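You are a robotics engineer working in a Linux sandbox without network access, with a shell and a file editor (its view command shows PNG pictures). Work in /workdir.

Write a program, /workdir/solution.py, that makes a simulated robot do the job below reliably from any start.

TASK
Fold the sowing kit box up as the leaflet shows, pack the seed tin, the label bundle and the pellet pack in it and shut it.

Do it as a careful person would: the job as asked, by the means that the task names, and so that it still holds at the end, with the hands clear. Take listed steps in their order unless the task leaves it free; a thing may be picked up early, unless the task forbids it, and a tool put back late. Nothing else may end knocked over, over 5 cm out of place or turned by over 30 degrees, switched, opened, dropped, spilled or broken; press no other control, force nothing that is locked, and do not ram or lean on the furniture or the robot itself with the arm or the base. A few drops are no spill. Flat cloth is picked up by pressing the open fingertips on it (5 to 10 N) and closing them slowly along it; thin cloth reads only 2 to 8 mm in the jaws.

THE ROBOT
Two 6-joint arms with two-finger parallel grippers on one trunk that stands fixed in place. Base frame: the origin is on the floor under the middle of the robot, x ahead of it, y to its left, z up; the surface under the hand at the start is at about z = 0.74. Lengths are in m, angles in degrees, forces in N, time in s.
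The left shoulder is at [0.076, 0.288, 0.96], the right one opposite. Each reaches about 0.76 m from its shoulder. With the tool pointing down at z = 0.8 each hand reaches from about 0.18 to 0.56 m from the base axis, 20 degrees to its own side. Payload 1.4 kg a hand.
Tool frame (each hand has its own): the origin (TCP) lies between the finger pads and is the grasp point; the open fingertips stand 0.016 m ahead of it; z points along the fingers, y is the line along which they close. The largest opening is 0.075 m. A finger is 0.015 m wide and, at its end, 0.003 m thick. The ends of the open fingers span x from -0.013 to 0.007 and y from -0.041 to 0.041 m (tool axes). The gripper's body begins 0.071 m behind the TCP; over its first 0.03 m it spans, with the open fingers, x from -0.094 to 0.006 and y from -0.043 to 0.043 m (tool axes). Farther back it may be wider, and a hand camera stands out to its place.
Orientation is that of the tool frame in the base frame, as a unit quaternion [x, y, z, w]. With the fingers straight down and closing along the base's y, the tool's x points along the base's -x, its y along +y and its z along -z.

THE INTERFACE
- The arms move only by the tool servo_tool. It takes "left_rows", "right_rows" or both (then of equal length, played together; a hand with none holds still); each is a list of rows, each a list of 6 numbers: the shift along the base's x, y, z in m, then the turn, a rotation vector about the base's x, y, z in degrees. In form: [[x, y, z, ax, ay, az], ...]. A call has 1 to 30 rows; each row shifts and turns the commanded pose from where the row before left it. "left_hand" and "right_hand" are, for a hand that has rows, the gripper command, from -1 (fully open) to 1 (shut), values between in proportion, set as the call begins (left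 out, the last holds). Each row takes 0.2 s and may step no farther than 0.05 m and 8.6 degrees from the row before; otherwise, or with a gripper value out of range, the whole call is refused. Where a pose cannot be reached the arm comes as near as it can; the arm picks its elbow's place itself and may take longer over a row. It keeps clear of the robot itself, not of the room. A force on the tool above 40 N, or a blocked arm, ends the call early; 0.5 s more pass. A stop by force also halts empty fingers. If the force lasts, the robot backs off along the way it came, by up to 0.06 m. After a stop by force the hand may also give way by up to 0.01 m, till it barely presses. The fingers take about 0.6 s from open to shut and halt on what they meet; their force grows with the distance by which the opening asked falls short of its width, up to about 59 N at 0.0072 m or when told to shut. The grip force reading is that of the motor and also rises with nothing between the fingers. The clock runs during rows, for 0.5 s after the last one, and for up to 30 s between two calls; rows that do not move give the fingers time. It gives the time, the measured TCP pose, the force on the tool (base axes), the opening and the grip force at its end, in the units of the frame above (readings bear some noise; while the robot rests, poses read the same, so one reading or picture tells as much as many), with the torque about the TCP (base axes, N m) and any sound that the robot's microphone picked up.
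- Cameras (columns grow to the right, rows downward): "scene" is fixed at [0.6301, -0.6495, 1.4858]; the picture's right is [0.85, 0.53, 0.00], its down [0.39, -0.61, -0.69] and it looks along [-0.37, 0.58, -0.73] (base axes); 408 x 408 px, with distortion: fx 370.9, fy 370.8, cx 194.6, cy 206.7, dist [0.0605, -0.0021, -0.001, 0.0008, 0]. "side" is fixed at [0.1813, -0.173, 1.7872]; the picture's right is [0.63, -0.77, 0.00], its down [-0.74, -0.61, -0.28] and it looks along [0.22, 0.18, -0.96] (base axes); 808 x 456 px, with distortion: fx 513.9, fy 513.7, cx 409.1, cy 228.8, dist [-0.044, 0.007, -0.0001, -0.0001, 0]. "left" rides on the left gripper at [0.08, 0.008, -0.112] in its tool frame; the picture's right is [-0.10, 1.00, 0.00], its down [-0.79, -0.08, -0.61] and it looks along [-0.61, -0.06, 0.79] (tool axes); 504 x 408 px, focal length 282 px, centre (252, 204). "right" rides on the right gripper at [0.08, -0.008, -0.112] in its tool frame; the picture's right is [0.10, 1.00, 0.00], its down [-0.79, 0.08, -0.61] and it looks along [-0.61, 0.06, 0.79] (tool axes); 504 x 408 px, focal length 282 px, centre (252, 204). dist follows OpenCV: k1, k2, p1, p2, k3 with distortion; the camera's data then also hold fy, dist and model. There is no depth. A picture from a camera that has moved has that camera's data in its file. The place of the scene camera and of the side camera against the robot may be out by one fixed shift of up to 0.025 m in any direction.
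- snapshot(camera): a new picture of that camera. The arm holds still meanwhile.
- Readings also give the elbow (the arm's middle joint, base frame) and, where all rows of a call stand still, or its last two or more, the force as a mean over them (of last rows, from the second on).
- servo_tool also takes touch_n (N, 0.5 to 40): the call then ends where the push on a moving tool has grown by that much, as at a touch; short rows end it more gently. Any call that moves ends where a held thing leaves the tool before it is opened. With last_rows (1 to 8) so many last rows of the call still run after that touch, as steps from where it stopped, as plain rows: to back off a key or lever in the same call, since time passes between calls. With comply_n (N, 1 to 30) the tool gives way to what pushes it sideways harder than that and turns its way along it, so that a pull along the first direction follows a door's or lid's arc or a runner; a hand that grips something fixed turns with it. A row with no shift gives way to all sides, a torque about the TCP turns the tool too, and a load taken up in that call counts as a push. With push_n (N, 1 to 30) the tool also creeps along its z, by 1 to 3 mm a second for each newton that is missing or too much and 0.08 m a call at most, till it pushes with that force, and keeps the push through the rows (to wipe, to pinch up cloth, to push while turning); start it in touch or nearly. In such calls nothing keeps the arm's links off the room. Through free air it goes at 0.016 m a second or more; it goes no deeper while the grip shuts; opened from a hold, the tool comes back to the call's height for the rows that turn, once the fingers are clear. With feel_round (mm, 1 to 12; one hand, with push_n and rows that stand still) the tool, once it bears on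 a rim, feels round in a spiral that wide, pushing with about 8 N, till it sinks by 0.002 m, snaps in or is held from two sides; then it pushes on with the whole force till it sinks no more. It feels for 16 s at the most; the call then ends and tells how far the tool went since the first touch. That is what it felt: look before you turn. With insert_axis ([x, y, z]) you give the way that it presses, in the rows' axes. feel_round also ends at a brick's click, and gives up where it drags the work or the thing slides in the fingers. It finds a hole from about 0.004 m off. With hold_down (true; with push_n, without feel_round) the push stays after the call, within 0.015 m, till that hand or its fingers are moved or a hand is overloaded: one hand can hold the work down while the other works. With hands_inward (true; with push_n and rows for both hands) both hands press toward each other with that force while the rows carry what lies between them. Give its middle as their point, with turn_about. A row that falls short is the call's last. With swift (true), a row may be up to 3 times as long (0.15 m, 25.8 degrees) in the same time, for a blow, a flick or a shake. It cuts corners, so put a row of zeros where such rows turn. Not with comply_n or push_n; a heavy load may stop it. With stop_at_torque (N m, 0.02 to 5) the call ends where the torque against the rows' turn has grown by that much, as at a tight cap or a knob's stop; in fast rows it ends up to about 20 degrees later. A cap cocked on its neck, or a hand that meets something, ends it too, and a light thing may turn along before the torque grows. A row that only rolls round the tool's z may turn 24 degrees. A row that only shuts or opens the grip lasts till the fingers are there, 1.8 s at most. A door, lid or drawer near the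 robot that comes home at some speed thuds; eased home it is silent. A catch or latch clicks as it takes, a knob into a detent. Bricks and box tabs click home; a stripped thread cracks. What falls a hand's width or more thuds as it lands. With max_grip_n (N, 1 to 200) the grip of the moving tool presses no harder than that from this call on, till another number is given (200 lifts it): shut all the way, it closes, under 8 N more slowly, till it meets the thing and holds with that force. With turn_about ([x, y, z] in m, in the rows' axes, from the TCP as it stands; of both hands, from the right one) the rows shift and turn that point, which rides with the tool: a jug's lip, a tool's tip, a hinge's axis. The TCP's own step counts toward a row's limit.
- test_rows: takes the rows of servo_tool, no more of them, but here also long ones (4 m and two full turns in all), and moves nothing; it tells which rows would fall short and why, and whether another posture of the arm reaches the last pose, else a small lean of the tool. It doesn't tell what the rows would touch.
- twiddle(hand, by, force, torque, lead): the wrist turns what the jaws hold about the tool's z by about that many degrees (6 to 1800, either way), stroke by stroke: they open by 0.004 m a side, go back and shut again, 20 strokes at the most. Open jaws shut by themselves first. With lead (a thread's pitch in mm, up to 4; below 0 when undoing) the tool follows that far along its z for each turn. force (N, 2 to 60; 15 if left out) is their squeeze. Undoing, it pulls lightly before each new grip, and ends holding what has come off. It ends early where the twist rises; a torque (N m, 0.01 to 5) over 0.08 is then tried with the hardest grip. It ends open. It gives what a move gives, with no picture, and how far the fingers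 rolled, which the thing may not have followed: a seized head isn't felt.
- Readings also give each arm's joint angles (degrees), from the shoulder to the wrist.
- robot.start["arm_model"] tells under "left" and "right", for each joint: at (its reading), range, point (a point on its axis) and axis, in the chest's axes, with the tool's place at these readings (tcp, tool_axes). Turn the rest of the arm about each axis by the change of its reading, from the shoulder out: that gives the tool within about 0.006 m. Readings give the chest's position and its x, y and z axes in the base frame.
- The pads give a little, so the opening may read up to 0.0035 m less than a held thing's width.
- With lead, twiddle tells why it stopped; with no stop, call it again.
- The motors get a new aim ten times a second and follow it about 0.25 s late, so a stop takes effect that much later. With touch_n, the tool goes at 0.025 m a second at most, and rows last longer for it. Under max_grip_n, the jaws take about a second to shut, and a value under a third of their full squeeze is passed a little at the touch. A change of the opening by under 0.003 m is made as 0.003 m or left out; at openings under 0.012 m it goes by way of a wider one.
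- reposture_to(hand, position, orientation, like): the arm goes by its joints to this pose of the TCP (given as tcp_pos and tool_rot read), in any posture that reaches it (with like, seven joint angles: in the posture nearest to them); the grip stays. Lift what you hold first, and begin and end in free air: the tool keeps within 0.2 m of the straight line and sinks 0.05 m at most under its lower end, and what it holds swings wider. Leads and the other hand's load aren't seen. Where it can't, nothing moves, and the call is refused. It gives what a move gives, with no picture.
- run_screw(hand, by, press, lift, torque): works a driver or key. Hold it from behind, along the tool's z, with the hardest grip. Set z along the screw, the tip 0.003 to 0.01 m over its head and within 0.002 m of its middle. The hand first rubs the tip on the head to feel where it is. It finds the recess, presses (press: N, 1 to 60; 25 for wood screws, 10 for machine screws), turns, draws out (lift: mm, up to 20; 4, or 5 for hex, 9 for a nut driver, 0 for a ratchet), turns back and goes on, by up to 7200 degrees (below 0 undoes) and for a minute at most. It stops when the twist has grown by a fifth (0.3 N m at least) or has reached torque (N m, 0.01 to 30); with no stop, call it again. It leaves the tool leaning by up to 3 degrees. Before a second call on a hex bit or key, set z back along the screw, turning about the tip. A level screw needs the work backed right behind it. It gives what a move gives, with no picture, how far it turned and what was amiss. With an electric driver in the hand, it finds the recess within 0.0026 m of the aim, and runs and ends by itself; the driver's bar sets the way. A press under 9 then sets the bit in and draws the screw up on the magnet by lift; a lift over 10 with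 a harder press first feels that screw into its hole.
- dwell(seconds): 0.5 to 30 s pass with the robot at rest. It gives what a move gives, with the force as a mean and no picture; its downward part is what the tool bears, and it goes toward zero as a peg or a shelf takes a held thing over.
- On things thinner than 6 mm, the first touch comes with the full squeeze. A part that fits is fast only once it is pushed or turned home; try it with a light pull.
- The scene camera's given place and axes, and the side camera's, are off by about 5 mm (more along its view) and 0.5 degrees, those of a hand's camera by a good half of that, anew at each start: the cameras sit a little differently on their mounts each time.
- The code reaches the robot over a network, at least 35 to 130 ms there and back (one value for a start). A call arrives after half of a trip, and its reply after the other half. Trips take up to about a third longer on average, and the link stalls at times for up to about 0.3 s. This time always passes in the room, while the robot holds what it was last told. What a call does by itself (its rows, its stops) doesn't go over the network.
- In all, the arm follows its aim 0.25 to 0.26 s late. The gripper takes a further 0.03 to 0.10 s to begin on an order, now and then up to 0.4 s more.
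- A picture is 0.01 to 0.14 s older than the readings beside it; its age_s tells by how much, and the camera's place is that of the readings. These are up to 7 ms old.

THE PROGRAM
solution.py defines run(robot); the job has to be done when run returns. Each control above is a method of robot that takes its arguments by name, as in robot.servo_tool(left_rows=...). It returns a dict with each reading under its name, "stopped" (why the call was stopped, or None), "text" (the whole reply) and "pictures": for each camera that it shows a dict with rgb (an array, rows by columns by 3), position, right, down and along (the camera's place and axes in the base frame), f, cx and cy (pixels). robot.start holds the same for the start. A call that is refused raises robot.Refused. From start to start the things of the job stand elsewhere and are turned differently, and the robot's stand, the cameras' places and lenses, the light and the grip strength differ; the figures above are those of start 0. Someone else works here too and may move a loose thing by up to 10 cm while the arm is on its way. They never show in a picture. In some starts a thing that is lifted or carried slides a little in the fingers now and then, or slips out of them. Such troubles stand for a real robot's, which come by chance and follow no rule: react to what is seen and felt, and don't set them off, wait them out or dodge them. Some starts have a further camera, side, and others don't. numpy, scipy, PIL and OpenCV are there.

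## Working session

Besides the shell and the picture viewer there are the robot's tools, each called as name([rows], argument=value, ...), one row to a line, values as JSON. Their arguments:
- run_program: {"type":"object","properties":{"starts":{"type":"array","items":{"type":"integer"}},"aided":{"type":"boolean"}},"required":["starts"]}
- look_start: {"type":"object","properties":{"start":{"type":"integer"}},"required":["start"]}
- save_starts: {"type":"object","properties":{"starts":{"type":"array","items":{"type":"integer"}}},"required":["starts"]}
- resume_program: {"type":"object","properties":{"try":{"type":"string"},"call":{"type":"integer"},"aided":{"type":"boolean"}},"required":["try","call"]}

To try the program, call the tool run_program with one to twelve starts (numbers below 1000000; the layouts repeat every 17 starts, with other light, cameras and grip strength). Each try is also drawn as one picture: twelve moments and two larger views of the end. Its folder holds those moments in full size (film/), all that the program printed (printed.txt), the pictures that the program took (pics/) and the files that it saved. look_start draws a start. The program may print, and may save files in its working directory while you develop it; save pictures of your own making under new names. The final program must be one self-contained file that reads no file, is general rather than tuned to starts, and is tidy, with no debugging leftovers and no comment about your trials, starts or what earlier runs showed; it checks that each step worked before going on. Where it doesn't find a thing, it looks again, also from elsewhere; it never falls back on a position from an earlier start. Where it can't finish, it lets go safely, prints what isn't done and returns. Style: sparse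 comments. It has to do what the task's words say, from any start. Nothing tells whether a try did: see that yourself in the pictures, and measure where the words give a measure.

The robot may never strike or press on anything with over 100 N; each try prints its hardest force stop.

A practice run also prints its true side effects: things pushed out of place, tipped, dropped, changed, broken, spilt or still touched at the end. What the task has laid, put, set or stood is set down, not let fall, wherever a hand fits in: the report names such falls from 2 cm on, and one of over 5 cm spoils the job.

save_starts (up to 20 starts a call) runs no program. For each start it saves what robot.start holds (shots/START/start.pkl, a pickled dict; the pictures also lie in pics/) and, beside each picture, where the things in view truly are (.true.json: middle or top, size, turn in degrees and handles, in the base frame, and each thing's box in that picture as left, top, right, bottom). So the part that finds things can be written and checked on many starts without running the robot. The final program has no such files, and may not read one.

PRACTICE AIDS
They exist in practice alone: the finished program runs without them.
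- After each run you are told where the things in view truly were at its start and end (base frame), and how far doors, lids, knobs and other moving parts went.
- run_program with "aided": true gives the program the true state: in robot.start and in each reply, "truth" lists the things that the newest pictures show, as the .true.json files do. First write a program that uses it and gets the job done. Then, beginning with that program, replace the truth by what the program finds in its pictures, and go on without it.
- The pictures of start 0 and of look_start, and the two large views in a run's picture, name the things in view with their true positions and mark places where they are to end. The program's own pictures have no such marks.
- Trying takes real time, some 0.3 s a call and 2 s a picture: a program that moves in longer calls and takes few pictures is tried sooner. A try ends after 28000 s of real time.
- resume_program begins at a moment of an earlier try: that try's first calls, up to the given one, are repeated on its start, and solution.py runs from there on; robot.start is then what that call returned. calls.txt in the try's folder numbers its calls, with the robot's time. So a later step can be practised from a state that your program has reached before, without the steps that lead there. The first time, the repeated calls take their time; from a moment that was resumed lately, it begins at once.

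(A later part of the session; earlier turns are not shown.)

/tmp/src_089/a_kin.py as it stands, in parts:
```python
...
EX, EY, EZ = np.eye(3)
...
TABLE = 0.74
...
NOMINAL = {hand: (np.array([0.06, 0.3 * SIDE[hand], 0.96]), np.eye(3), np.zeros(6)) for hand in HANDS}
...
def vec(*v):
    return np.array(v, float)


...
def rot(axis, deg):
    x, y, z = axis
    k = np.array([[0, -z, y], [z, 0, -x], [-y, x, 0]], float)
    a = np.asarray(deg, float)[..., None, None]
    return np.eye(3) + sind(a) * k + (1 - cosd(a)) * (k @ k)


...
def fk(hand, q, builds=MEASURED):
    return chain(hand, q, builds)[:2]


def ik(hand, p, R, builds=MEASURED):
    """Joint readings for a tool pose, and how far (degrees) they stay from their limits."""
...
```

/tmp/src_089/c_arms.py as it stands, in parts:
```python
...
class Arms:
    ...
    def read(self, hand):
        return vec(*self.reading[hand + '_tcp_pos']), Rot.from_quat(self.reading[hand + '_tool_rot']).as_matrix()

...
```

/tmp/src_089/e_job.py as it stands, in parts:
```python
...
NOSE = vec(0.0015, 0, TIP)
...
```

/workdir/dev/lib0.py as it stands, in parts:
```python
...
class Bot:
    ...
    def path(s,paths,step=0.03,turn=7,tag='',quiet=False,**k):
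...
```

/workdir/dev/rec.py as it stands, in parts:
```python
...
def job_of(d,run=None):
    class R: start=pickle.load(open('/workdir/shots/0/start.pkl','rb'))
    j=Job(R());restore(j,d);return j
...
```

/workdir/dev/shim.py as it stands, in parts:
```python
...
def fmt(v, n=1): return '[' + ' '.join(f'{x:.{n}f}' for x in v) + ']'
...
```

```bash
cd /workdir && for r in runs/08[3-9]*; do grep -H -A9 "^pull" $r/out.txt | grep -v INSPECT | awk -v r=$r '/pull /{if(l)print l; l=r" "$0; sub(/runs\/[^ ]*out.txt:/,"",l); next} /#[0-9]+ [RL]\[/{match($0,/[RL]\[[^]]*\]/); s=substr($0,RSTART,RLENGTH); n=split(s,a," "); l=l" "a[3]} END{if(l)print l}'; done | cut -c1-200; cat src/c_arms.py | sed -n 1,138p
```

```text
runs/085_start30 pull label bundle right [-0.77 -0.16 0.62] [736 -156 758] [-98 -21 0] 254] 63] 26] 5] 69] 285] 298]
runs/085_start30 pull label bundle right [-0.66 -0.43 0.62] [722 -150 758] [-98 -22 0] 252] 64] 23] 26] 5] 69] 285] 300]
runs/085_start30 pull label bundle right [-0.78 0.08 0.62] [739 -130 758] [-97 -24 0] 252] 63] 24] 4] 68] 287] 297]
runs/085_start30 pull label bundle right [-0.65 -0.44 0.62] [736 -129 758] [-97 -24 0] 253] 62] 19] 24] 4] 70] 284] 297]
runs/085_start33 pull label bundle right [-0.36 -0.61 0.71] [368 -54 758] [-36 -93 0] 239] 69] 28] 10] 74] 304] 286]
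runs/085_start33 pull label bundle right [-0.36 -0.61 0.71] [365 -53 758] [-35 -94 0] 238] 68] 26] 27] 7] 74] 303] 285]
runs/085_start33 pull label bundle right [-0.27 -0.20 0.94] [355 -85 758] [11 -99 0] 242] 68] 27] 25] 7] 76] 306] 309]
runs/086_start35 pull label bundle right [-0.57 -0.04 0.82] [609 -51 758] [-58 -81 0] 96] 32] 21] 21] 20] 85] 148] 291]
runs/086_start41 pull pellet pack right [-0.00 -0.00 1.00] [330 -303 760] [-52 -85 0] 83] 22] 24] 25] 19] 19] 9] 81] 73]
runs/086_start41 pull pellet pack right [-0.00 -0.00 1.00] [278 -388 760] [-13 99 0] 83] 22] 23] 27] 17] 10] 9] 82] 75]
runs/086_start47 pull label bundle right [-0.67 -0.42 0.62] [747 -156 758] [-98 -20 0] 88] 92] 27] 23] 22] 4] 84] 151] 151]
runs/086_start47 pull label bundle right [-0.78 0.11 0.62] [739 -157 758] [-98 -20 0] 90] 29] 23] 22] 4] 83] 150] 294]
runs/086_start47 pull label bundle right [-0.78 0.11 0.62] [738 -158 758] [-98 -20 0] 92] 27] 23] 23] 4] 84] 152] 293]
runs/086_start47 pull label bundle right [-0.70 0.09 0.71] [713 -149 758] [-97 -22 0] 90] 29] 26] 21] 20] 20] 85] 150]
runs/089_start57 pull seed tin right [-0.75 -0.23 0.62] [726 -105 760] [-96 -29 0] 90] 26] 24] 23] 3] 82] 147]
runs/089_start57 pull seed tin right [-0.68 -0.20 0.71] [725 -105 760] [-96 -29 0] 91] 91] 28] 29] 25] 25] 5] 85] 146]
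runs/089_start58 pull label bundle right [-0.63 -0.32 0.71] [629 -2 758] [-54 -84 0] 96] 35] 30] 20] 20] 18] 89] 151]
runs/089_start64 pull label bundle right [-0.67 -0.42 0.62] [745 -155 758] [-98 -21 0] 90] 92] 28] 23] 22] 4] 87] 153] 154]
runs/089_start64 pull label bundle right [-0.67 -0.42 0.62] [746 -156 758] [-98 -20 0] 90] 95] 30] 26] 23] 22] 4] 89] 136]
runs/089_start64 pull label bundle right [-0.71 -0.46 0.53] [761 -137 758] [-97 -23 0] 93] 94] 30] 29] 23] 23] 4] 87] 134]
runs/089_start64 pull label bundle right [-0.83 -0.19 0.53] [746 -141 758] [-97 -23 0] 97] 29] 30] 28] 24] 24] 5] 89] 155]
runs/089_start64 pull label bundle right [-0.77 -0.18 0.62] [734 -145 758] [-97 -22 0] 95] 31] 30] 26] 24] 24] 5] 86] 151]
runs/089_start64 pull label bundle right [-0.66 -0.43 0.62] [736 -145 758] [-97 -22 0] 91] 93] 29] 28] 23] 22] 3] 85] 133]
runs/089_start64 pull label bundle right [-0.66 -0.43 0.62] [735 -144 758] [-97 -22 0] 93] 28] 29] 27] 22] 22] 4] 86] 152]


class Trouble(Exception):
    pass


class OutOfReach(Trouble):
    pass


class Arms:
    """Both arms, moved along paths of joint readings."""

    def __init__(self, robot):
        self.robot = robot
        self.reading = robot.start
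        MEASURED.update(NOMINAL)
        self.aim = {h: self.read(h) for h in HANDS}
        self.adrift = dict.fromkeys(HANDS, 0)
        self.fleeing, self.clicks = False, 0

    def call(self, control, **arguments):
        try:
            reply = getattr(self.robot, control)(**arguments)
        except self.robot.Refused as refusal:
            raise Trouble(f'{control} was refused: {refusal}') from None
        self.clicks += str(reply.get('heard')).count('click')
        return reply

    def read(self, hand):
        return vec(*self.reading[hand + '_tcp_pos']), Rot.from_quat(self.reading[hand + '_tool_rot']).as_matrix()

    def width(self, hand):
        return self.reading[hand + '_width']

    def joints(self, hand):
        return ik(hand, *self.read(hand), NOMINAL)[0]

    def aimed(self, hand):
        return ik(hand, *self.aim[hand], NOMINAL)[0]

    def pose(self, hand):
        return fk(hand, self.joints(hand))

    def point(self, hand, point):
        p, R = self.pose(hand)
        return p + R @ point

    def spheres(self, hand):
        return arm_spheres(hand, self.joints(hand), self.width(hand))

    def force(self, hand, point):
        """The force that the hand puts on what it touches, from how far the joints give."""
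        q = self.joints(hand)
        weight = 1 / vec(0.5, 0.5, 0.5, 0.07, 0.07, 0.07)
        torque = STIFFNESS * np.radians(self.aimed(hand) - q)
        return np.linalg.lstsq(jacobian(hand, q, point) * weight[:, None], weight * torque, rcond=None)[0]

    def run(self, paths, widths=None, step=0.03, turn=6.0, carry=False, **options):
        """Plays the paths together. Card that slips from between the fingers is no reason to stop."""
        at = dict(self.aim)
        rows, knots = {h: [] for h in paths}, []
        for i in range(max(len(path) for path in paths.values())):
            moves = {}
            for h, path in paths.items():
                p, R = fk(h, path[min(i, len(path) - 1)], NOMINAL)
                moves[h] = np.r_[p - at[h][0], rotvec(R @ at[h][1].T)]
                at[h] = p, R
            size = max(max(np.linalg.norm(m[:3]) / step, np.linalg.norm(m[3:]) / turn) for m in moves.values())
            n = max(int(np.ceil(size - 1e-6)), 1)
            knots += [i] * n
            for h, m in moves.items():
                rows[h] += [(m / n).tolist()] * n
        grips = {h + '_hand': float(np.clip(1 - 2 * w / WIDE, -1, 1)) for h, w in (widths or {}).items()}
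        for first in range(0, len(knots), 30):
            self.reading = self.call('servo_tool', **{h + '_rows': r[first:first + 30] for h, r in rows.items()}, **grips, **options)
            stop = self.reading['stopped']
            if stop:
                done = knots[first + int((re.findall(r'row (\d+)', stop) or [1])[0]) - 1]
                rest = {h: paths[h][min(done, len(paths[h]) - 1):] if h in paths else [self.aimed(h)] for h in HANDS}
                self.aim, self.adrift = {h: self.read(h) for h in HANDS}, dict.fromkeys(HANDS, 0)
                if carry or 'left the tool' not in stop:
                    raise Trouble(stop)
                return self.run(rest, widths, step, turn, **options)
            for h in paths:
                short = ''.join(str(v) for k, v in self.reading.items() if k.startswith(h + ' hand out'))
                self.adrift[h] += sum(float(m) + float(d) / 500 for m, d in re.findall(r'by ([\d.]+) m and ([\d.]+) deg', short))
        self.aim = at
        if max(self.adrift[h] for h in paths) > 0.015 and not self.fleeing:
            raise Trouble('an arm fell short of its way')

    def rehome(self, hand, q):
        """Goes to a posture by an absolute order, after which the aim is known exactly again."""
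        p, R = fk(hand, q, NOMINAL)
        self.reading = self.call('reposture_to', hand=hand, position=p.tolist(), orientation=Rot.from_matrix(R).as_quat().tolist())
        self.aim[hand], self.adrift[hand] = self.read(hand) if self.reading['stopped'] else (p, R), 0

    def move(self, hand, path, width=None, **options):
        self.run({hand: np.atleast_2d(path)}, None if width is None else {hand: width}, **options)

    def jaws(self, hand, width, force=200, wait=4):
        """Opens or shuts the jaws where the hand is and waits till they rest."""
        self.move(hand, [self.aimed(hand)] * wait, width, max_grip_n=force)
        for _ in range(5):
            before = self.width(hand)
            self.move(hand, [self.aimed(hand)])
            if abs(self.width(hand) - before) < 0.0007:
                break
        return self.width(hand)

    def settle(self, hand, where, R, point, tolerance=0.0012, lead=0, **options):
        """Brings a point of the tool to a place in free air and returns the aim's lead."""
        for _ in range(5):
            self.move(hand, solve(hand, where + lead, R, point), step=0.015, **options)
            error = where - self.point(hand, point)
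            if np.linalg.norm(error * (1, 1, 0.4)) < tolerance:
                break
            lead = lead + 0.6 * error
        return lead


def solve(hand, where, R, point, force=None):
    """Joint angles that put a point of the tool somewhere, and press there with a force."""
    q = ik(hand, where - apply(R, point), R)[0]
    return q if force is None else q + np.degrees(apply(jacobian(hand, q, point), force) / STIFFNESS)


def most_press(hand, q, point):
    """The hardest push down that keeps the aim near enough to the tool for the arm not to count as blocked."""
    J = jacobian(hand, q, point)
    return 0.085 / np.linalg.norm((J * (J[..., 2] / STIFFNESS)[..., None]).sum(-2), axis=-1)


def pressing(hand, where, R, point, press, push=0):
    q = solve(hand, where, R, point)
    J = jacobian(hand, q, point)
    give = apply(J, push - np.minimum(press, most_press(hand, q, point))[..., None] * EZ) / STIFFNESS
    return q + np.degrees(give) / np.maximum(np.linalg.norm((J * give[..., None]).sum(-2), axis=-1, keepdims=True) / 0.087, 1)
```

```bash
cd /workdir && sed -n 1,110p src/f_two.py; grep -n "SIZES" src/*.py | head -3; grep -n -A32 "^class Item" src/*.py
```

```text
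    def stances(self, hand, spots, states, press):
        """Ways to press on the card with shut fingers, the best first: quality, joints, footing, place, axes and corner."""
        places = self.box.world(vec(*[(*spot, CARD)[:3] for spot in spots]))
        q, margin = ik(hand, places[:, None] - apply(UPRIGHT, LOWEST), UPRIGHT)
        spot, i = np.nonzero((margin > 7) & (self.on_table(places) > 0.015)[:, None])
        q = q[spot, i]
        room = np.minimum(np.minimum(margin[spot, i] - 4, 20), self.rooms(hand, q, 0, raised(states)))
        quality = room - 0.3 * spot - 8 * (1 + UPRIGHT[i, 2, 2]) - np.maximum(press - most_press(hand, q, LOWEST[i]), 0)
        best = np.argsort(np.where(room > 3, -quality, np.inf))[:min((room > 3).sum(), 300)]
        return quality[best], q[best], vec(*[footing(s[:2]) for s in spots])[spot[best]], places[spot[best]], UPRIGHT[i[best]], LOWEST[i[best]]

    def pair(self, works, spots, states, press, push, what):
        """The best way for one hand to work while the other holds against its push.
        Works are (room, cost, hand, joints, aimed joints, width, result)."""
        best, result, holds = -np.inf, None, {}
        works = [(room, cost + self.whim(), *rest) for room, cost, *rest in works]
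        for room, cost, hand, q, aims, width, value in sorted(works, key=lambda w: w[1] - worth(w[0]))[:120]:
            other = OTHER[hand]
            if worth(room) - cost <= best:
                break
            if other not in holds:
                quality, joints, levers, *stance = self.stances(other, spots, states, press)
                aimed = pressing(other, *stance, press, -0.65 * push * (1, 1, 0))
                holds[other] = np.minimum(quality, joint_room(aimed) + 4), arm_spheres(other, joints, 0), arm_spheres(other, aimed, 0), levers, stance
            quality, spheres, aimed, levers, (places, R, corners) = holds[other]
            middle = fk(hand, q)[0].mean(0)
            twist = np.abs(np.cross(middle - places, push)[:, 2]) * 0.085 / levers
            crossed = np.maximum(SIDE[hand] * (places[:, 1] - middle[1]) + 0.04, 0)
            merit = 0.4 * quality - 240 * np.maximum(twist - 0.25, 0) ** 2 - 100 * crossed - 8 - cost
            k = np.flatnonzero(worth(room) + merit > best)
            if len(k):
                way = np.vstack([q, *[moved(hand, q[n], 0.06 * EZ) for n in (0, len(q) // 2)]])
                gap = np.minimum(sphere_gap(arm_spheres(hand, way, width), spheres[k]).min(0) - 0.012,
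                                 sphere_gap(arm_spheres(hand, aims, width), aimed[k]).min(0) + 0.002)
                total = worth(np.minimum(500 * gap, room)) + merit[k]
                if total.max() > best:
                    best, i = total.max(), k[np.argmax(total)]
                    result = value, (other, places[i], R[i], corners[i], press)
        if result is None:
            raise OutOfReach(f'no way to reach {what} with both hands')
        return result

    def hold(self, hand, place, R, point, press):
        arms = self.arms
        self.travel(hand, solve(hand, place + 0.07 * EZ, R, point), 0)
        lead = arms.settle(hand, place + 0.008 * EZ, R, point, 0.003)
        arms.move(hand, solve(hand, place + lead, R, point, -3 * EZ), step=0.004)
        place = np.r_[arms.point(hand, point)[:2], place[2]]
        arms.move(hand, pressing(hand, place, R, point, press), step=0.012)
        self.holder = hand, place, R, point, press
        self.held_at = arms.point(hand, point)

    def let_go(self):
        if not self.holder:
            return
        hand, place, R, point, _ = self.holder
        self.holder = None
        place = np.r_[self.arms.point(hand, point)[:2], place[2]]
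        self.arms.move(hand, [solve(hand, place + h * EZ, R, point) for h in (0, 0.02, 0.07)], step=0.02)

    def slid(self):
        hand, _, _, point, _ = self.holder
        return (self.arms.point(hand, point) - self.held_at) * (1, 1, 0)

    def bear(self, hand, path, push, width=None, share=0.65, **options):
        """Moves the working hand while the holding one takes up its push."""
        other, place, R, corner, press = self.holder
        paths = {hand: path, other: [pressing(other, place, R, corner, press, -share * push * (1, 1, 0))]}
        self.arms.run(paths, None if width is None else {hand: width}, **{'step': 0.012, **options})

    def follow(self, hand, places, R, point, forces, widths=None, limit=14, stride=0.008, free=None, **options):
        """Leads a point of the tool along places on the box, a stride ahead of where it has got to.
        Along the free directions it keeps up the force and lets the card decide the place."""
        arms = self.arms
        way = np.r_[0, np.cumsum(np.linalg.norm(np.diff(places, axis=0), axis=1))]
        lead, felt, goal, stuck, off = np.zeros(6), forces[0], 0, 0, np.zeros(3)
        for _ in range(int(2 * way[-1] / stride) + 6):
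            aim = solve(hand, places[goal] + off + self.slid(), R[goal], point[goal], forces[goal]) + lead
            self.bear(hand, [aim], felt, None if widths is None else widths[goal], **options)
            here, felt = arms.point(hand, point[goal]) - self.slid(), arms.force(hand, point[goal])
            at = np.argmin(np.linalg.norm(places - here, axis=1))
            say('      err', goal, at, fmt((places[goal] - here) @ self.box.axes * 1e3, 0), 'slid', fmt(self.slid() @ self.box.axes * 1e3, 0), 'ff', fmt(forces[goal] @ self.box.axes), 'felt', fmt(felt @ self.box.axes))
            stuck += np.linalg.norm(felt) > limit or -felt[2] > most_press(hand, arms.joints(hand), point[goal]) - 1
            if way[at] > way[-1] - 0.0015 or stuck > 1:
                break
            if not stuck:
                if free is not None:
                    off = free[at] * np.clip(free[at] @ (here - places[at]), -0.008, 0.008)
                lead += 0.75 * (solve(hand, places[goal] + off + self.slid(), R[goal], point[goal]) - arms.joints(hand))
                goal = min(np.searchsorted(way, way[at] + stride), len(way) - 1)
        return at

    def touching(self, box, name, spot, R, shape):
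        """Where the tool must be to touch the outer face of a panel with its nose over a spot; and the point that touches."""
        outline, (axes, t) = PANELS[name][3], box.frames()[name]
        local = axes.T @ R
        p = np.r_[spot, 0] - local @ shape[0]
        points = p[:, None] + shape @ np.swapaxes(local, 1, 2)
        over = ((points[..., :2] > outline.min(0) - 0.007) & (points[..., :2] < outline.max(0) + 0.007)).all(-1)
        depth = np.where(over, points[..., 2], -1)
        p[:, 2] -= depth.max(1)
        weight = np.exp((depth - depth.max(1, keepdims=True)) / 0.0005)
        return p @ axes.T + t, (weight @ shape) / weight.sum(1, keepdims=True)

    def pushing(self, box, creases, place):
        """The force at a place that holds these creases as the box has them."""
        levers = [np.cross(axis, place - point) for point, axis in map(box.hinge, creases)]
        moments = [self.box.spring(n, box.angles[n]) for n in creases]
        return np.linalg.lstsq(np.r_[levers, 0.006 * np.eye(3)], np.r_[moments, 0, 0, 0], rcond=None)[0]
src/b_box.py:9:SIZES = {'seed tin': (0.053, 0.053, 0.02), 'label bundle': (0.1, 0.02, 0.018), 'pellet pack': (0.07, 0.045, 0.02)}
src/b_box.py:157:        self.size, self.round = vec(*SIZES[name]), name == 'seed tin'
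src/i_look.py:14:    def note_items(self, views, names=SIZES, leeway=0.0):
src/b_box.py:152:class Item:
src/b_box.py-153-    """One of the things to pack, lying flat."""
src/b_box.py-154-
src/b_box.py-155-    def __init__(self, name, place, yaw):
src/b_box.py-156-        self.name, self.place, self.yaw = name, np.asarray(place, float), yaw
src/b_box.py-157-        self.size, self.round = vec(*SIZES[name]), name == 'seed tin'
src/b_box.py-158-
src/b_box.py-159-    def slab(self):
src/b_box.py-160-        half = self.size * (0.5, 0.5, 0)
src/b_box.py-161-        return rot(EZ, self.yaw), self.place, -half, self.size - half
src/b_box.py-162-
src/b_box.py-163-    def outline(self, length=1.0, offset=0.0):
src/b_box.py-164-        """Points round its foot and its top, or round a share of its length, in its own frame."""
src/b_box.py-165-        angles = np.arange(0, 360, 22.5)
src/b_box.py-166-        ring = np.c_[cosd(angles), sind(angles)]
src/b_box.py-167-        ring = ring if self.round else np.clip(2 * ring, -1, 1) * (length, 1)
src/b_box.py-168-        return np.vstack([np.c_[ring / 2, 0 * angles + z] for z in (0, 1)]) * self.size + offset * EX
src/b_box.py-169-
src/b_box.py-170-    def points(self, *part):
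src/b_box.py-171-        return self.outline(*part) @ rot(EZ, self.yaw).T + self.place
src/b_box.py-172-
src/b_box.py-173-
src/b_box.py-174-class Leaflet:
src/b_box.py-175-    """The leaflet's stand, as a board that leans back from the line between its two front feet."""
src/b_box.py-176-
src/b_box.py-177-    def __init__(self, right, left):
src/b_box.py-178-        self.middle, self.half = (right + left) / 2, np.linalg.norm(left - right) / 2
src/b_box.py-179-        along = unit(left - right)
src/b_box.py-180-        self.axes = np.c_[np.cross(along, EZ), along, EZ]
src/b_box.py-181-
src/b_box.py-182-    def gap(self, spheres):
src/b_box.py-183-        x, y, z = np.moveaxis((spheres[..., :3] - self.middle) @ self.axes, -1, 0)
src/b_box.py-184-        out = np.stack([z * sind(LEAFLET_LEAN) - x * cosd(LEAFLET_LEAN), np.abs(y) - self.half, z - LEAFLET_HEIGHT], -1)
```

```bash
cd /workdir && ls runs/089_start64 | head -20; sed -n 770,772p runs/089_start64/calls.txt | cut -c1-400; cat dev/shim.py | head -120; cat dev/rec.py
```

```text
calls.txt
film
film.png
out.txt
pics
printed.txt
rec.pkl
solution.py
states.pkl
770 1410.7 s servo_tool
771 1414.7 s servo_tool
772 1416.7 s servo_tool


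import pickle, time, zlib
from PIL import Image
np.set_printoptions(precision=4, suppress=True, linewidth=170)
OFF0 = {'left': np.array([-0.6, -0.09, 0.01, -0.27, 2.12, -2.8]), 'right': np.array([0.29, 0.12, 0.14, 0.64, -1.96, -2.59])}
_f = None
MOCK = globals().get('MOCK', False)
STATES = pickle.loads(zlib.decompress(STATE_BYTES)) if STATE_BYTES else []
STATE = STATES[0] if STATES else None
def say(*a):
    global _f
    if _f is None: _f = open('out.txt', 'w')
    print(*a, file=_f, flush=True)
def fmt(v, n=1): return '[' + ' '.join(f'{x:.{n}f}' for x in v) + ']'
SHORT = {n: ''.join(w[0] for w in n.split()).upper() for n in PANELS}
class Spy:
    def __init__(s, robot):
        s.robot = robot; s.start = robot.start; s.Refused = robot.Refused; s.n = 0; s.truth = {}; s.fresh = {}; s.job = None; s.log = []; s.last = robot.start; s.verbose = True; s.note(robot.start); s.prev = ''
        s.aim = {h: (np.array(s.start[h + '_tcp_pos']), Rot.from_quat(s.start[h + '_tool_rot']).as_matrix()) for h in HANDS}; s.states = {}
        if STATE: s.n = STATE['n']; s.aim = dict(STATE['aim']); s.truth = {**STATE['truth'], **s.truth}
    def keep(s):
        j = s.job
        s.pics = pickle.dumps({h: {k: v for k, v in s.start['pictures'][h].items() if k != 'rgb'} for h in HANDS})
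        pickle.dump(dict(n=s.n, aim=dict(s.aim), truth=dict(s.truth), holder=j.holder, held_at=j.held_at, pictures=s.pics, job=plain(j),
                         reading={k: v for k, v in s.last.items() if k not in ('pictures', 'text', 'truth')}), open('states.pkl', 'ab'))
    def note(s, r):
        t = r.get('truth')
        if t: s.fresh = {x['name'].replace('sowing kit box ', ''): x for x in t}; s.truth.update(s.fresh)
    def box(s):
        b = s.truth['sowing kit box']; c = b['centre']
        A = [(PANELS[k][1][:2], np.array(s.fresh[k]['pivot'][:2]) - c[:2]) for k in ('left side', 'right side', 'back wall', 'front wall') if k in s.fresh]
        y2 = np.degrees(np.arctan2(sum(a[0] * b[1] - a[1] * b[0] for a, b in A), sum(a @ b for a, b in A))) if A else b['yaw']
        return Box(c[0], c[1], b['yaw'] + 0.5 * np.clip(wrap(y2 - b['yaw']), -1, 1), {n: s.truth[n]['now'] if n in s.truth and n != 'base' else 0.0 for n in PANELS})
    def state(s):
        if 'sowing kit box' not in s.truth: return ''
        b = s.box(); t = s.truth['sowing kit box']['tilt']
        return f'box {b.x*1e3:.0f} {b.y*1e3:.0f} {b.yaw:.1f}' + (f' tilt{t}' if t else ''), {SHORT[n]: round(a) for n, a in b.angles.items()}
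    def servo_tool(s, **k):
        r = s.robot.servo_tool(**k); s.n += 1; s.note(r); s.last = r
        for h in HANDS:
            if True:
                p, R = s.aim[h]
                for row in k.get(h + '_rows', []): p = p + row[:3]; R = Rot.from_rotvec(row[3:], degrees=True).as_matrix() @ R
                s.aim[h] = (np.array(r[h + '_tcp_pos']), Rot.from_quat(r[h + '_tool_rot']).as_matrix()) if r['stopped'] else (p, R)
        s.keep()
        odd = [f'{k}: {str(v)[:90]}' for k, v in r.items() if k not in s.start and 'joints allow' not in k and 'mean force' not in k and 'so far' not in k]
        if s.verbose or odd:
            o = f'#{s.n}'; st = s.state()
            for h in HANDS:
                if h + '_rows' in k and s.job:
                    a = s.job.arms; a.reading = r; b = s.box() if st else s.job.box
                    o += f" {h[0].upper()}{fmt(b.local(a.point(h, NOSE)) * 1e3, 0) if b else ''} w{r[h + '_width'] * 1e3:.0f} f{fmt(-np.array(r[h + '_force']) @ (b.axes if b else np.eye(3)), 0)}"
            if st:
                if s.prev:
                    o += ' ' + ' '.join(f'{n}={a}' for n, a in st[1].items() if a != s.prev[1][n]) + (' ' + st[0] if st[0] != s.prev[0] else '')
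                s.prev = st
            if any('would meet' in x for x in odd):
                a = s.job.arms; P = {}
                for h in HANDS:
                    p, R = a.aim[h]
                    for row in k.get(h + '_rows', []): p = p + row[:3]; R = Rot.from_rotvec(row[3:], degrees=True).as_matrix() @ R
                    P[h] = arm_spheres(h, ik(h, p, R, NOMINAL)[0], a.width(h))
                odd.append(f'GAP {sphere_gap(*P.values()):.3f} trunk {min(trunk_gap(x) for x in P.values()):.3f}')
            say(o, *odd)
        return r
    def reposture_to(s, hand, position, orientation):
        r = s.robot.reposture_to(hand=hand, position=position, orientation=orientation); s.n += 1; s.note(r); s.last = r
        s.aim[hand] = np.array(position), Rot.from_quat(orientation).as_matrix(); s.keep()
        say(f'#{s.n} reposture', hand, fmt((np.array(r[hand + '_tcp_pos']) - position) * 1e3), r['stopped']); return r
    def dwell(s, seconds):
        r = s.robot.dwell(seconds=seconds); s.n += 1; s.note(r); s.last = r; s.keep(); say(f'#{s.n} dwell', r.get('heard', '')); return r
    def snapshot(s, camera):
        r = s.robot.snapshot(camera=camera); s.n += 1; s.note(r); s.shot = r; s.keep(); return r
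    def photo(s, camera, name):
        r = s.snapshot(camera); Image.fromarray(r['pictures'][camera]['rgb']).save(name + '.png')
        s.log.append((camera, name, {k: v for k, v in {**s.last, **r}.items() if k != 'text'})); pickle.dump(s.log, open('log.pkl', 'wb'))
    def summary(s):
        st = s.state(); say('==', st[0], ' '.join(f'{n}={a}' for n, a in st[1].items() if a))
OPT = dict(trust=True, until=None, verbose=True, limit=4)
def plain(j):
    e = j.eyes
    return dict(box=(j.box.x, j.box.y, j.box.yaw, dict(j.box.angles)), home=j.home and (j.home.x, j.home.y, j.home.yaw), table=j.table,
                leaflet=(j.leaflet.middle - j.leaflet.half * j.leaflet.axes[:, 1], j.leaflet.middle + j.leaflet.half * j.leaflet.axes[:, 1]),
                items={n: (i.place, i.yaw) for n, i in j.items.items()}, flags=(j.arms.clicks, j.calibrated), righted=set(j.righted),
                eyes=(e.rig, e.known, e.certainty, dict(e.tints), e.mounts), adrift=dict(j.arms.adrift))
def restore(j, d):
    j.box = Box(*d['box']); j.home = d['home'] and Box(*d['home']); j.table = d['table']; j.leaflet = Leaflet(*d['leaflet'])
    j.items = {n: Item(n, *v) for n, v in d['items'].items()}; j.arms.clicks, j.calibrated = d['flags']; j.righted = set(d.get('righted', ()))
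    e = j.eyes; j.arms.adrift = dict(d['adrift'])
    if len(d['eyes'][0]) == 24:
        e.tints, e.mounts = d['eyes'][3:]; e.rig = e.known = np.concatenate([np.r_[r[:6], np.zeros(5), r[6:]] for r in d['eyes'][0].reshape(2, 12)])
    else: e.rig, e.known, e.certainty, e.tints, e.mounts = d['eyes']
    if j.home: MEASURED.update(e.builds())
def record(kind, **k):
    pickle.dump(dict(kind=kind, **k), open('rec.pkl', 'ab'))
class Stop(Exception): pass
class DevJob(Job):
    def __init__(j, robot):
        global STATE
        if STATES and not MOCK: STATE = min(STATES, key=lambda d: abs(d['reading']['t'] - robot.start['t']) + 1e3 * sum(np.linalg.norm(vec(*d['reading'][h + '_tcp_pos']) - robot.start[h + '_tcp_pos']) for h in HANDS))
        j.spy = spy = Spy(robot); spy.verbose = OPT['verbose']; j.shots = []; j.seen = {}
        if STATE and 'left' not in spy.start.get('pictures', {}) or STATE: spy.start = {**spy.start, 'pictures': pickle.loads(STATE['pictures'])}
        Job.__init__(j, spy); spy.job = j
        if MOCK: robot.job = j
        take = j.eyes.take
        def taking(hand):
            v = take(hand); r = spy.shot; p = dict(r['pictures'][hand]); p['rgb'] = cv2.imencode('.png', np.asarray(p['rgb']))[1].tobytes()
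            j.shots.append((hand, p, j.arms.width(hand))); j.seen.update(spy.fresh if r.get('truth') else {}); return v
        j.eyes.take = taking
        j.tries.update(OPT.get('tries', {}))
        if STATE: restore(j, STATE['job']); j.arms.aim = dict(STATE['aim']); j.holder = STATE['holder']; j.held_at = STATE['held_at']
    def noted(j, kind, fn, *a, **extra):
        j.shots, j.seen = [], {}; before = plain(j); t = time.process_time()
        try: return fn(j, *a)
        finally:
            record(kind, n=j.spy.n, doing=j.doing, before=before, after=plain(j), shots=j.shots, truth=dict(j.spy.truth), seen=list(j.seen), **extra)
            b = j.box; o = f'{kind.upper()} #{j.spy.n} t{j.spy.last["t"]:.0f} cpu{time.process_time() - t:.1f} box {b.x*1e3:.0f} {b.y*1e3:.0f} {b.yaw:.1f}'
            if 'sowing kit box' in j.spy.truth:
                T = j.spy.box(); o += f' err {(b.x-T.x)*1e3:.1f} {(b.y-T.y)*1e3:.1f} {wrap(b.yaw-T.yaw):.1f}'
import sys;sys.path.insert(0,'/workdir/dev')
from plan import *
import cv2,json
def records(run):
    f=open(glob.glob(f'/workdir/runs/{run}*/rec.pkl')[0],'rb');out=[]
    try:
        while True: out.append(pickle.load(f))
    except EOFError: return out
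def job_of(d,run=None):
    class R: start=pickle.load(open('/workdir/shots/0/start.pkl','rb'))
    j=Job(R());restore(j,d);return j
def views_of(r,j):
    V=[]
    for h,p,w in r['shots']:
        p=dict(p);p['rgb']=cv2.imdecode(np.frombuffer(p['rgb'],'u1'),1)
        v=View(h,p,j.eyes.mounts[h],w,j.eyes.tints.get(h));j.eyes.tints[h]=v.tint;j.eyes.place(v);V.append(v)
    return V
def true_box(r):
    s=Spy.__new__(Spy);s.truth=r['truth'];s.fresh={k:r['truth'][k] for k in r['seen']};return s.box()
def draw(v,box=None,items=(),k=1):
    im=cv2.resize(np.clip(v.rgb,0,255).astype('u1'),None,fx=k,fy=k,interpolation=cv2.INTER_CUBIC)
    if box:
        p,uv,n,o,outer,_=v.edges(box,PANELS)
        for a,b in zip(uv,outer): cv2.circle(im,tuple((a*k*16-8).astype(int)),12,(255,0,0) if b else (0,255,0),-1,cv2.LINE_AA,4)
    for i in items:
        for sh in (1,0.22)[:1+('bundle' in i.name)]: cv2.polylines(im,[cv2.convexHull((v.project(i.points(sh))*k*16-8).astype('i4'))],True,(255,0,255),1,cv2.LINE_AA,4)
    return im
def save(ims,cols=3,name='m'):
    ims=list(ims);ims+=[0*ims[0]]*(-len(ims)%cols)
    cv2.imwrite(f'/workdir/pics/{name}.png',np.vstack([np.hstack(ims[i:i+cols]) for i in range(0,len(ims),cols)])[...,::-1])
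```

```bash
cd /workdir && sed -n 1,180p src/a_kin.py
```

```text
import collections
import contextlib
import functools
import itertools
import re

import cv2
import numpy as np
from scipy.spatial import ConvexHull
from scipy.spatial.distance import cdist
from scipy.spatial.transform import Rotation as Rot

HANDS = ('left', 'right')
SIDE = {'left': 1, 'right': -1}
OTHER = {'left': 'right', 'right': 'left'}
EX, EY, EZ = np.eye(3)
DOWN = np.diag([-1.0, 1.0, -1.0])
TABLE = 0.74
TIP = 0.016
WIDE = 0.075
WRIST = np.array([0.044, 0.0, 0.1663])
LIMITS = np.array([[-148, 148], [-88, 118], [2, 175], [-88, 88], [-88, 88], [-118, 118]])
STIFFNESS = np.array([80.0, 80.0, 80.0, 10.0, 10.0, 10.0])

# An arm's build: the place and axes of its shoulder, and what its joints truly are where they read zero.
NOMINAL = {hand: (np.array([0.06, 0.3 * SIDE[hand], 0.96]), np.eye(3), np.zeros(6)) for hand in HANDS}
MEASURED = dict(NOMINAL)


def vec(*v):
    return np.array(v, float)


def unit(v):
    v = np.asarray(v, float)
    return v / np.linalg.norm(v, axis=-1, keepdims=True)


def sind(a):
    return np.sin(np.radians(a))


def cosd(a):
    return np.cos(np.radians(a))


def wrap(a, period=360):
    return (a + period / 2) % period - period / 2


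def grid(*values):
    return np.array(list(itertools.product(*values)), float).T


def rot(axis, deg):
    x, y, z = axis
    k = np.array([[0, -z, y], [z, 0, -x], [-y, x, 0]], float)
    a = np.asarray(deg, float)[..., None, None]
    return np.eye(3) + sind(a) * k + (1 - cosd(a)) * (k @ k)


def rotvec(R):
    return Rot.from_matrix(R).as_rotvec(degrees=True)


def apply(R, v):
    return (R @ np.asarray(v, float)[..., None])[..., 0]


def shoulder(hand):
    return MEASURED[hand][0]


def chain(hand, q, builds=MEASURED):
    """Tool position and axes, joint points and joint axes for joint readings q (..., 6)."""
    p, R, zeros = builds[hand]
    q = q + zeros
    p = np.broadcast_to(p, q.shape[:-1] + (3,))
    points, axes = [], []
    links = ((EZ, 0, (0.02, 0, 0)), (EY, 0, (0, 0, 0.264)), (EY, -90, (0.245, 0, 0.06)),
             (EY, -90, (0, 0, -0.074)), (EX, 0, (0, 0, 0)), (EZ, 0, DOWN @ WRIST))
    for i, (axis, zero, link) in enumerate(links):
        R = R @ rot(axis, q[..., i] + zero)
        points.append(p)
        axes.append(R @ axis)
        p = p + R @ np.array(link, float)
    return p, R @ DOWN, np.stack(points, -2), np.stack(axes, -2)


def fk(hand, q, builds=MEASURED):
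    return chain(hand, q, builds)[:2]


def ik(hand, p, R, builds=MEASURED):
    """Joint readings for a tool pose, and how far (degrees) they stay from their limits."""
    origin, axes, zeros = builds[hand]
    w = (p - R @ WRIST - origin) @ axes
    turn = np.degrees(np.arctan2(w[..., 1], w[..., 0]))
    M = rot(EZ, -turn) @ axes.T @ R @ DOWN
    pitch = np.degrees(np.arctan2(M[..., 0, 2], M[..., 2, 2]))
    lean = np.degrees(np.arcsin(np.clip(-M[..., 1, 2], -1, 1)))
    roll = np.degrees(np.arctan2(M[..., 1, 0], M[..., 1, 1]))
    r = np.hypot(w[..., 0], w[..., 1]) - 0.02 + 0.074 * sind(pitch)
    z = w[..., 2] + 0.074 * cosd(pitch)
    upper, fore, d = 0.264, np.hypot(0.245, 0.06), np.hypot(r, z)
    bend = np.arccos(np.clip((d * d - upper ** 2 - fore ** 2) / (2 * upper * fore), -1, cosd(13)))
    lift = np.degrees(np.arctan2(r, z) - np.arctan2(fore * np.sin(bend), upper + fore * np.cos(bend)))
    elbow = np.degrees(bend + np.arctan2(0.06, 0.245))
    q = np.stack([turn, lift, elbow, pitch + 180 - lift - elbow, lean, roll], -1) - zeros
    return q, np.minimum(joint_room(q), (upper + fore - d) * 500)


def joint_room(q):
    return np.minimum(q - LIMITS[:, 0], LIMITS[:, 1] - q).min(-1)


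def jacobian(hand, q, point):
    """How a point of the tool moves with each joint, (..., 6, 3)."""
    p, R, points, axes = chain(hand, q)
    return np.cross(axes, (p + apply(R, point))[..., None, :] - points)


def hand_spheres(hand, width):
    rows = [(-0.044, 0, -0.10, 0.032), (-0.044, 0, -0.135, 0.032), (-0.044, 0, -0.166, 0.035),
            (-0.078, 0, -0.092, 0.022), (0.085, 0.008 * SIDE[hand], -0.118, 0.026), (0.03, 0, -0.125, 0.012)]
    for s in (-1, 1):
        y = s * width / 2
        rows += [(0.001, y + s * 0.002, 0.010, 0.007), (-0.005, y + s * 0.005, -0.008, 0.013),
                 (-0.008, y + s * 0.012, -0.038, 0.018), (-0.035, y + s * 0.012, -0.042, 0.02),
                 (-0.015, s * 0.03, -0.072, 0.022), (-0.06, s * 0.03, -0.072, 0.022)]
    return np.array(rows)


def arm_spheres(hand, q, width):
    """Spheres (..., n, 4) that wrap the hand and the forearm."""
    p, R, joints, axes = chain(hand, q)
    s = hand_spheres(hand, width)
    t = vec(0, 0.2, 0.4, 0.6, 0.8, 1)[:, None]
    centres = np.concatenate([p[..., None, :] + s[:, :3] @ np.swapaxes(R, -1, -2),
                              joints[..., 4:5, :] + 0.068 * axes[..., 4:5, :],
                              joints[..., 3:4, :] * (1 - t) + joints[..., 2:3, :] * t], -2)
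    radii = np.r_[s[:, 3], 0.043, 0.05, [0.04] * 5]
    return np.concatenate([centres, np.broadcast_to(radii[:, None], centres.shape[:-1] + (1,))], -1)


def sphere_gap(a, b):
    """The gap between each set of spheres in a (..., n, 4) and each in b (..., m, 4)."""
    first, second = a.reshape(-1, 4), b.reshape(-1, 4)
    gaps = cdist(first[:, :3], second[:, :3]) - first[:, 3:]
    gaps = gaps.reshape(-1, a.shape[-2], len(second)).min(1) - second[:, 3]
    return gaps.reshape(a.shape[:-2] + b.shape[:-1]).min(-1)


def trunk_gap(spheres):
    s = spheres[..., :-3, :]
    front = np.where(s[..., 2] - s[..., 3] < 0.87, 0.16, 0.125)
    return (s[..., 0] - s[..., 3] - front).min(-1)


def finger_points(width, levels=25):
    """Points on the fingers' edges (tool frame); the first lies midway between their tips."""
    rows = [(0.0015, 0, TIP)]
    for z in np.linspace(TIP, -0.058, levels):
        back = max(-0.004 - 0.9 * (TIP - z), -0.056)
        thick = np.interp(z, (-0.058, -0.04, -0.02, 0, TIP), (0.03, 0.024, 0.015, 0.008, 0.003))
        for x in np.linspace(back, 0.007, 2 + int(-back / 0.012)):
            rows += [(x, s * (width / 2 + t), z) for s in (-1, 1) for t in (0, thick)]
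    return np.array(rows)


@functools.lru_cache(maxsize=None)
def hand_points(hand, width):
    """Points on the surface of the fingers, the rail, the motor and the camera (tool frame)."""
    rows = list(finger_points(width, 11)[1:])
    rows += itertools.product(np.linspace(-0.08, 0.008, 6), np.linspace(-0.048, 0.048, 7), (-0.062, -0.088))
    rows += itertools.product((-0.094,), (-0.018, 0, 0.018), (-0.075, -0.093, -0.112))
    eye = vec(0.088, 0.008 * SIDE[hand], -0.122)
    rows += [eye + rot(EY, -38) @ d for d in itertools.product((-0.021, 0, 0.021), (-0.021, 0.021), (-0.012, 0.012))]
    rows += [(x, 0, -0.125) for x in (0.01, 0.03, 0.05)]
    return np.array(rows)
```

```bash
cd /workdir && cat > dev/pu.py <<'E'
import sys;sys.path.insert(0,'/workdir/dev')
from rec import *
import re
for run in sys.argv[1:]:
    L=open(f'/workdir/runs/{run}/out.txt').read().split('\n')
    S={}
    f=open(f'/workdir/runs/{run}/states.pkl','rb')
    try:
        while True:
            d=pickle.load(f);S[d['n']]=d
    except EOFError: pass
    for i,l in enumerate(L):
        if l.startswith('pull'):
            name=' '.join(l.split()[1:3]);hand=l.split()[3]
            ns=[]
            for m in L[i+1:i+14]:
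                if m.startswith(('INSPECT','LOOK','TROUB')):break
                if m.startswith('#'): ns.append(int(m.split()[0][1:]))
            restore_j=job_of(S[ns[0]]['job'])
            P=[]
            for n in ns:
                r=S[n]['reading'];q=ik(hand,vec(*r[hand+'_tcp_pos']),Rot.from_quat(r[hand+'_tool_rot']).as_matrix(),NOMINAL)[0];p,R=fk(hand,q)
                P.append((n,p+R@NOSE,R))
            k=int(np.argmax([np.linalg.norm((b[1]-a[1])[:2])*(b[1][2]<0.775) for a,b in zip(P,P[1:])]))
            n,p,R=P[k];t0=S[ns[0]]['truth'][name];t1=S[ns[-1]+3]['truth'][name]
            print(run,name,'tip-item',fmt((p-t0['centre'])@rot(EZ,t0['yaw'])*1e3,0),'x',fmt(R[:,0],2),'y',fmt(R[:,1],2),'z',fmt(R[:,2],2),'end z',round((P[k+1][1][2]-TABLE)*1e3),'moved',fmt((vec(*t1['centre'])-t0['centre'])[:2]*1e3,0),t0['yaw'],t1['yaw'])
E
python dev/pu.py 085_start30 085_start33 086_start35 086_start41 086_start47 089_start57 089_start58 089_start64
```

```text
085_start30 label bundle tip-item [22 -4 17] x [0.08 -0.98 -0.17] y [-0.63 0.08 -0.78] z [0.78 0.16 -0.61] end z 5 moved [-6 -1] -131.0 -130.0
085_start30 label bundle tip-item [22 -16 17] x [0.17 -0.88 -0.43] y [-0.73 0.18 -0.66] z [0.66 0.43 -0.61] end z 5 moved [0 0] -130.0 -130.0
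085_start30 label bundle tip-item [4 -11 15] x [0.04 1.00 -0.08] y [0.62 0.04 0.79] z [0.79 -0.08 -0.61] end z 4 moved [1 -1] -130.0 -130.0Traceback (most recent call last):
  File "/workdir/dev/pu.py", line 25, in <module>
    n,p,R=P[k];t0=S[ns[0]]['truth'][name];t1=S[ns[-1]+3]['truth'][name]
                                             ~^^^^^^^^^^
KeyError: 851
```

```bash
cd /workdir && sed -i 's/t1=S\[ns\[-1\]+3\]/t1=S[min(ns[-1]+3,max(S))]/' dev/pu.py && python dev/pu.py 085_start30 085_start33 086_start35 086_start41 086_start47 089_start57 089_start58 089_start64
```

```text
085_start30 label bundle tip-item [22 -4 17] x [0.08 -0.98 -0.17] y [-0.63 0.08 -0.78] z [0.78 0.16 -0.61] end z 5 moved [-6 -1] -131.0 -130.0
085_start30 label bundle tip-item [22 -16 17] x [0.17 -0.88 -0.43] y [-0.73 0.18 -0.66] z [0.66 0.43 -0.61] end z 5 moved [0 0] -130.0 -130.0
085_start30 label bundle tip-item [4 -11 15] x [0.04 1.00 -0.08] y [0.62 0.04 0.79] z [0.79 -0.08 -0.61] end z 4 moved [1 -1] -130.0 -130.0
085_start30 label bundle tip-item [-2 -19 15] x [0.52 -0.85 -0.06] y [-0.55 -0.28 -0.79] z [0.66 0.45 -0.61] end z 4 moved [0 0] -130.0 -130.0
085_start33 label bundle tip-item [-5 -3 19] x [-0.92 0.13 -0.37] y [-0.14 0.79 0.60] z [0.37 0.60 -0.71] end z 10 moved [0 -1] -180.0 179.0
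085_start33 label bundle tip-item [4 -9 18] x [-0.58 0.74 0.34] y [0.73 0.29 0.62] z [0.36 0.61 -0.71] end z 7 moved [-10 -31] 179.0 179.0
085_start33 label bundle tip-item [3 -5 16] x [-0.51 0.86 0.03] y [0.81 0.47 0.34] z [0.28 0.20 -0.94] end z 7 moved [2 -12] 179.0 179.0
086_start35 label bundle tip-item [-4 2 12] x [-0.42 0.87 -0.25] y [0.70 0.48 0.52] z [0.58 0.04 -0.82] end z 20 moved [-57 -76] 156.0 156.0
086_start41 pellet pack tip-item [-0 -3 9] x [0.00 -1.00 -0.02] y [-1.00 -0.00 -0.06] z [0.06 0.02 -1.00] end z 9 moved [407 -447] 0.0 -76.0
086_start41 pellet pack tip-item [-451 -368 728] x [-0.49 -0.87 -0.01] y [-0.87 0.49 -0.03] z [0.03 -0.01 -1.00] end z 9 moved [0 0] -76.0 -76.0
086_start47 label bundle tip-item [10 9 13] x [0.51 -0.86 -0.02] y [-0.53 -0.30 -0.79] z [0.68 0.42 -0.61] end z 4 moved [-8 -1] -131.0 -131.0
086_start47 label bundle tip-item [16 19 13] x [0.06 0.99 -0.12] y [0.62 0.06 0.78] z [0.78 -0.13 -0.62] end z 4 moved [0 0] -131.0 -131.0
086_start47 label bundle tip-item [19 18 14] x [0.06 0.99 -0.12] y [0.62 0.06 0.78] z [0.78 -0.12 -0.62] end z 4 moved [-32 14] -131.0 -113.0
086_start47 label bundle tip-item [25 19 10] x [0.04 0.99 -0.09] y [0.71 0.03 0.70] z [0.70 -0.10 -0.71] end z 20 moved [-92 -18] -113.0 -114.0
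089_start57 seed tin tip-item [12 -3 13] x [-0.42 0.89 -0.18] y [0.50 0.39 0.77] z [0.75 0.23 -0.61] end z 3 moved [0 0] 8.0 8.0
089_start57 seed tin tip-item [13 -7 15] x [0.43 -0.89 0.16] y [-0.58 -0.41 -0.70] z [0.69 0.21 -0.69] end z 5 moved [-60 -14] 8.0 -160.0
089_start58 label bundle tip-item [3 -11 11] x [-0.28 -0.75 -0.59] y [-0.72 0.57 -0.39] z [0.63 0.32 -0.71] end z 18 moved [-69 -91] 121.0 122.0
089_start64 label bundle tip-item [13 11 13] x [0.51 -0.86 -0.03] y [-0.55 -0.29 -0.78] z [0.67 0.42 -0.62] end z 4 moved [0 1] -131.0 -131.0
089_start64 label bundle tip-item [14 12 13] x [0.51 -0.86 -0.03] y [-0.55 -0.30 -0.78] z [0.67 0.41 -0.62] end z 4 moved [-1 -1] -131.0 -131.0
089_start64 label bundle tip-item [-13 12 14] x [0.52 -0.85 -0.05] y [-0.48 -0.24 -0.85] z [0.71 0.46 -0.53] end z 4 moved [-14 -2] -131.0 -130.0
089_start64 label bundle tip-item [-13 7 15] x [0.10 -0.98 -0.19] y [-0.56 0.10 -0.82] z [0.82 0.19 -0.54] end z 5 moved [-12 -4] -130.0 -130.0
089_start64 label bundle tip-item [-11 10 15] x [0.08 -0.98 -0.17] y [-0.64 0.08 -0.77] z [0.77 0.17 -0.62] end z 5 moved [0 -1] -130.0 -130.0
089_start64 label bundle tip-item [-12 12 13] x [0.51 -0.86 -0.04] y [-0.55 -0.29 -0.78] z [0.66 0.43 -0.62] end z 3 moved [0 0] -130.0 -130.0
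089_start64 label bundle tip-item [-10 12 13] x [0.51 -0.86 -0.05] y [-0.55 -0.28 -0.79] z [0.66 0.43 -0.61] end z 4 moved [-4 -1] -130.0 -130.0
```

```bash
cd /workdir && ./sx 089_start57; ./sx 089_start58; ./sx 089_start61; grep -n "STEP\|TROUBLE\|REACH" runs/089_start58/out.txt | cut -c1-200 | head -70
```

```text
=== 089_start57
<TROUBLE pellet pack is not in jaws> put pellet pack aside 2@39; <   surprise left side 82 92 1812> lift right lid wing 2@540; <TROUBLE seed tin lies otherwise than it seemed> pack seed tin 2@750; <TROUBLE seed tin is gone> pack seed tin 3@768; pack seed tin 4@785; shut lid 2@918; shut lid 3@1006; <DONE> 
=== 089_start58
<TROUBLE stopped in row 12 (right hand): arm was blocked; comma> lift left side 2@193; lift left side 3@212; lift right side 2@251; lift right side 3@270; <TROUBLE stopped in row 1 (left hand): force on tool passed its> lift left lid wing 2@723; lift left lid wing 3@755; <TROUBLE stopped in row 4 (left hand): force on tool passed its> lift left lid wing 4@773; <TROUBLE label bundle lies otherwise than it seemed> pack label bundle 2@1021; pack label bundle 3@1037; pack label bundle 4@1081; <DONE> 
=== 089_start61
lift right side 2@134; <   surprise front wall 46 44 845> lift right lid wing 2@556; lift right lid wing 3@573; pack label bundle 2@844; pack label bundle 3@870; pack label bundle 4@893; <DONE> 
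17:STEP put the seed tin aside 1
41:STEP put the pellet pack aside 1
66:STEP slide the box within reach 1
79:TROUBLE stopped in row 12 (right hand): the arm was blocked; the commanded pose is now the measured one
89:STEP slide the box within reach 2
112:STEP slide the box within reach 3
136:STEP slide the box within reach 4
160:STEP measure the blank 1
176:STEP lift the left side 1
199:STEP lift the left side 2
224:STEP lift the left side 3
249:STEP lift the right side 1
275:STEP lift the right side 2
300:STEP lift the right side 3
325:STEP fold the left side up 1
393:STEP fold the right side up 1
473:STEP lift the inner wall 1
497:STEP slide the box within reach 5
519:STEP turn the left front ear in 1
585:STEP turn the right front ear in 1
643:STEP turn the left back ear in 1
708:STEP turn the right back ear in 1
771:STEP fold the front wall up 1
819:STEP push the left side upright 1
860:STEP push the right side upright 1
901:STEP roll the front wall over the ears 1
956:TROUBLE stopped in row 1 (left hand): the force on the tool passed its limit at 40 N (the readings are from after the stop); the commanded pose is now the measured one
966:STEP lift the left lid wing 1
991:STEP lift the left lid wing 2
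1015:STEP slide the box within reach 6
1030:STEP lift the left lid wing 3
1044:TROUBLE stopped in row 4 (left hand): the force on the tool passed its limit at 40 N (the readings are from after the stop); the commanded pose is now the measured one
1052:STEP lift the left lid wing 4
1072:STEP lift the right lid wing 1
1092:STEP lift the lid flap 1
1113:STEP fold the left lid wing in 1
1186:STEP fold the right lid wing in 1
1259:STEP fold the lid flap in 1
1291:STEP lift the lid 1
1334:STEP fold the back wall up 1
1381:STEP pack the seed tin 1
1405:STEP pack the label bundle 1
1411:TROUBLE the label bundle lies otherwise than it seemed
1419:STEP pack the label bundle 2
1436:STEP pack the label bundle 3
1466:STEP slide the box within reach 7
1483:STEP pack the label bundle 4
1509:STEP pack the pellet pack 1
1536:STEP shut the lid 1
```

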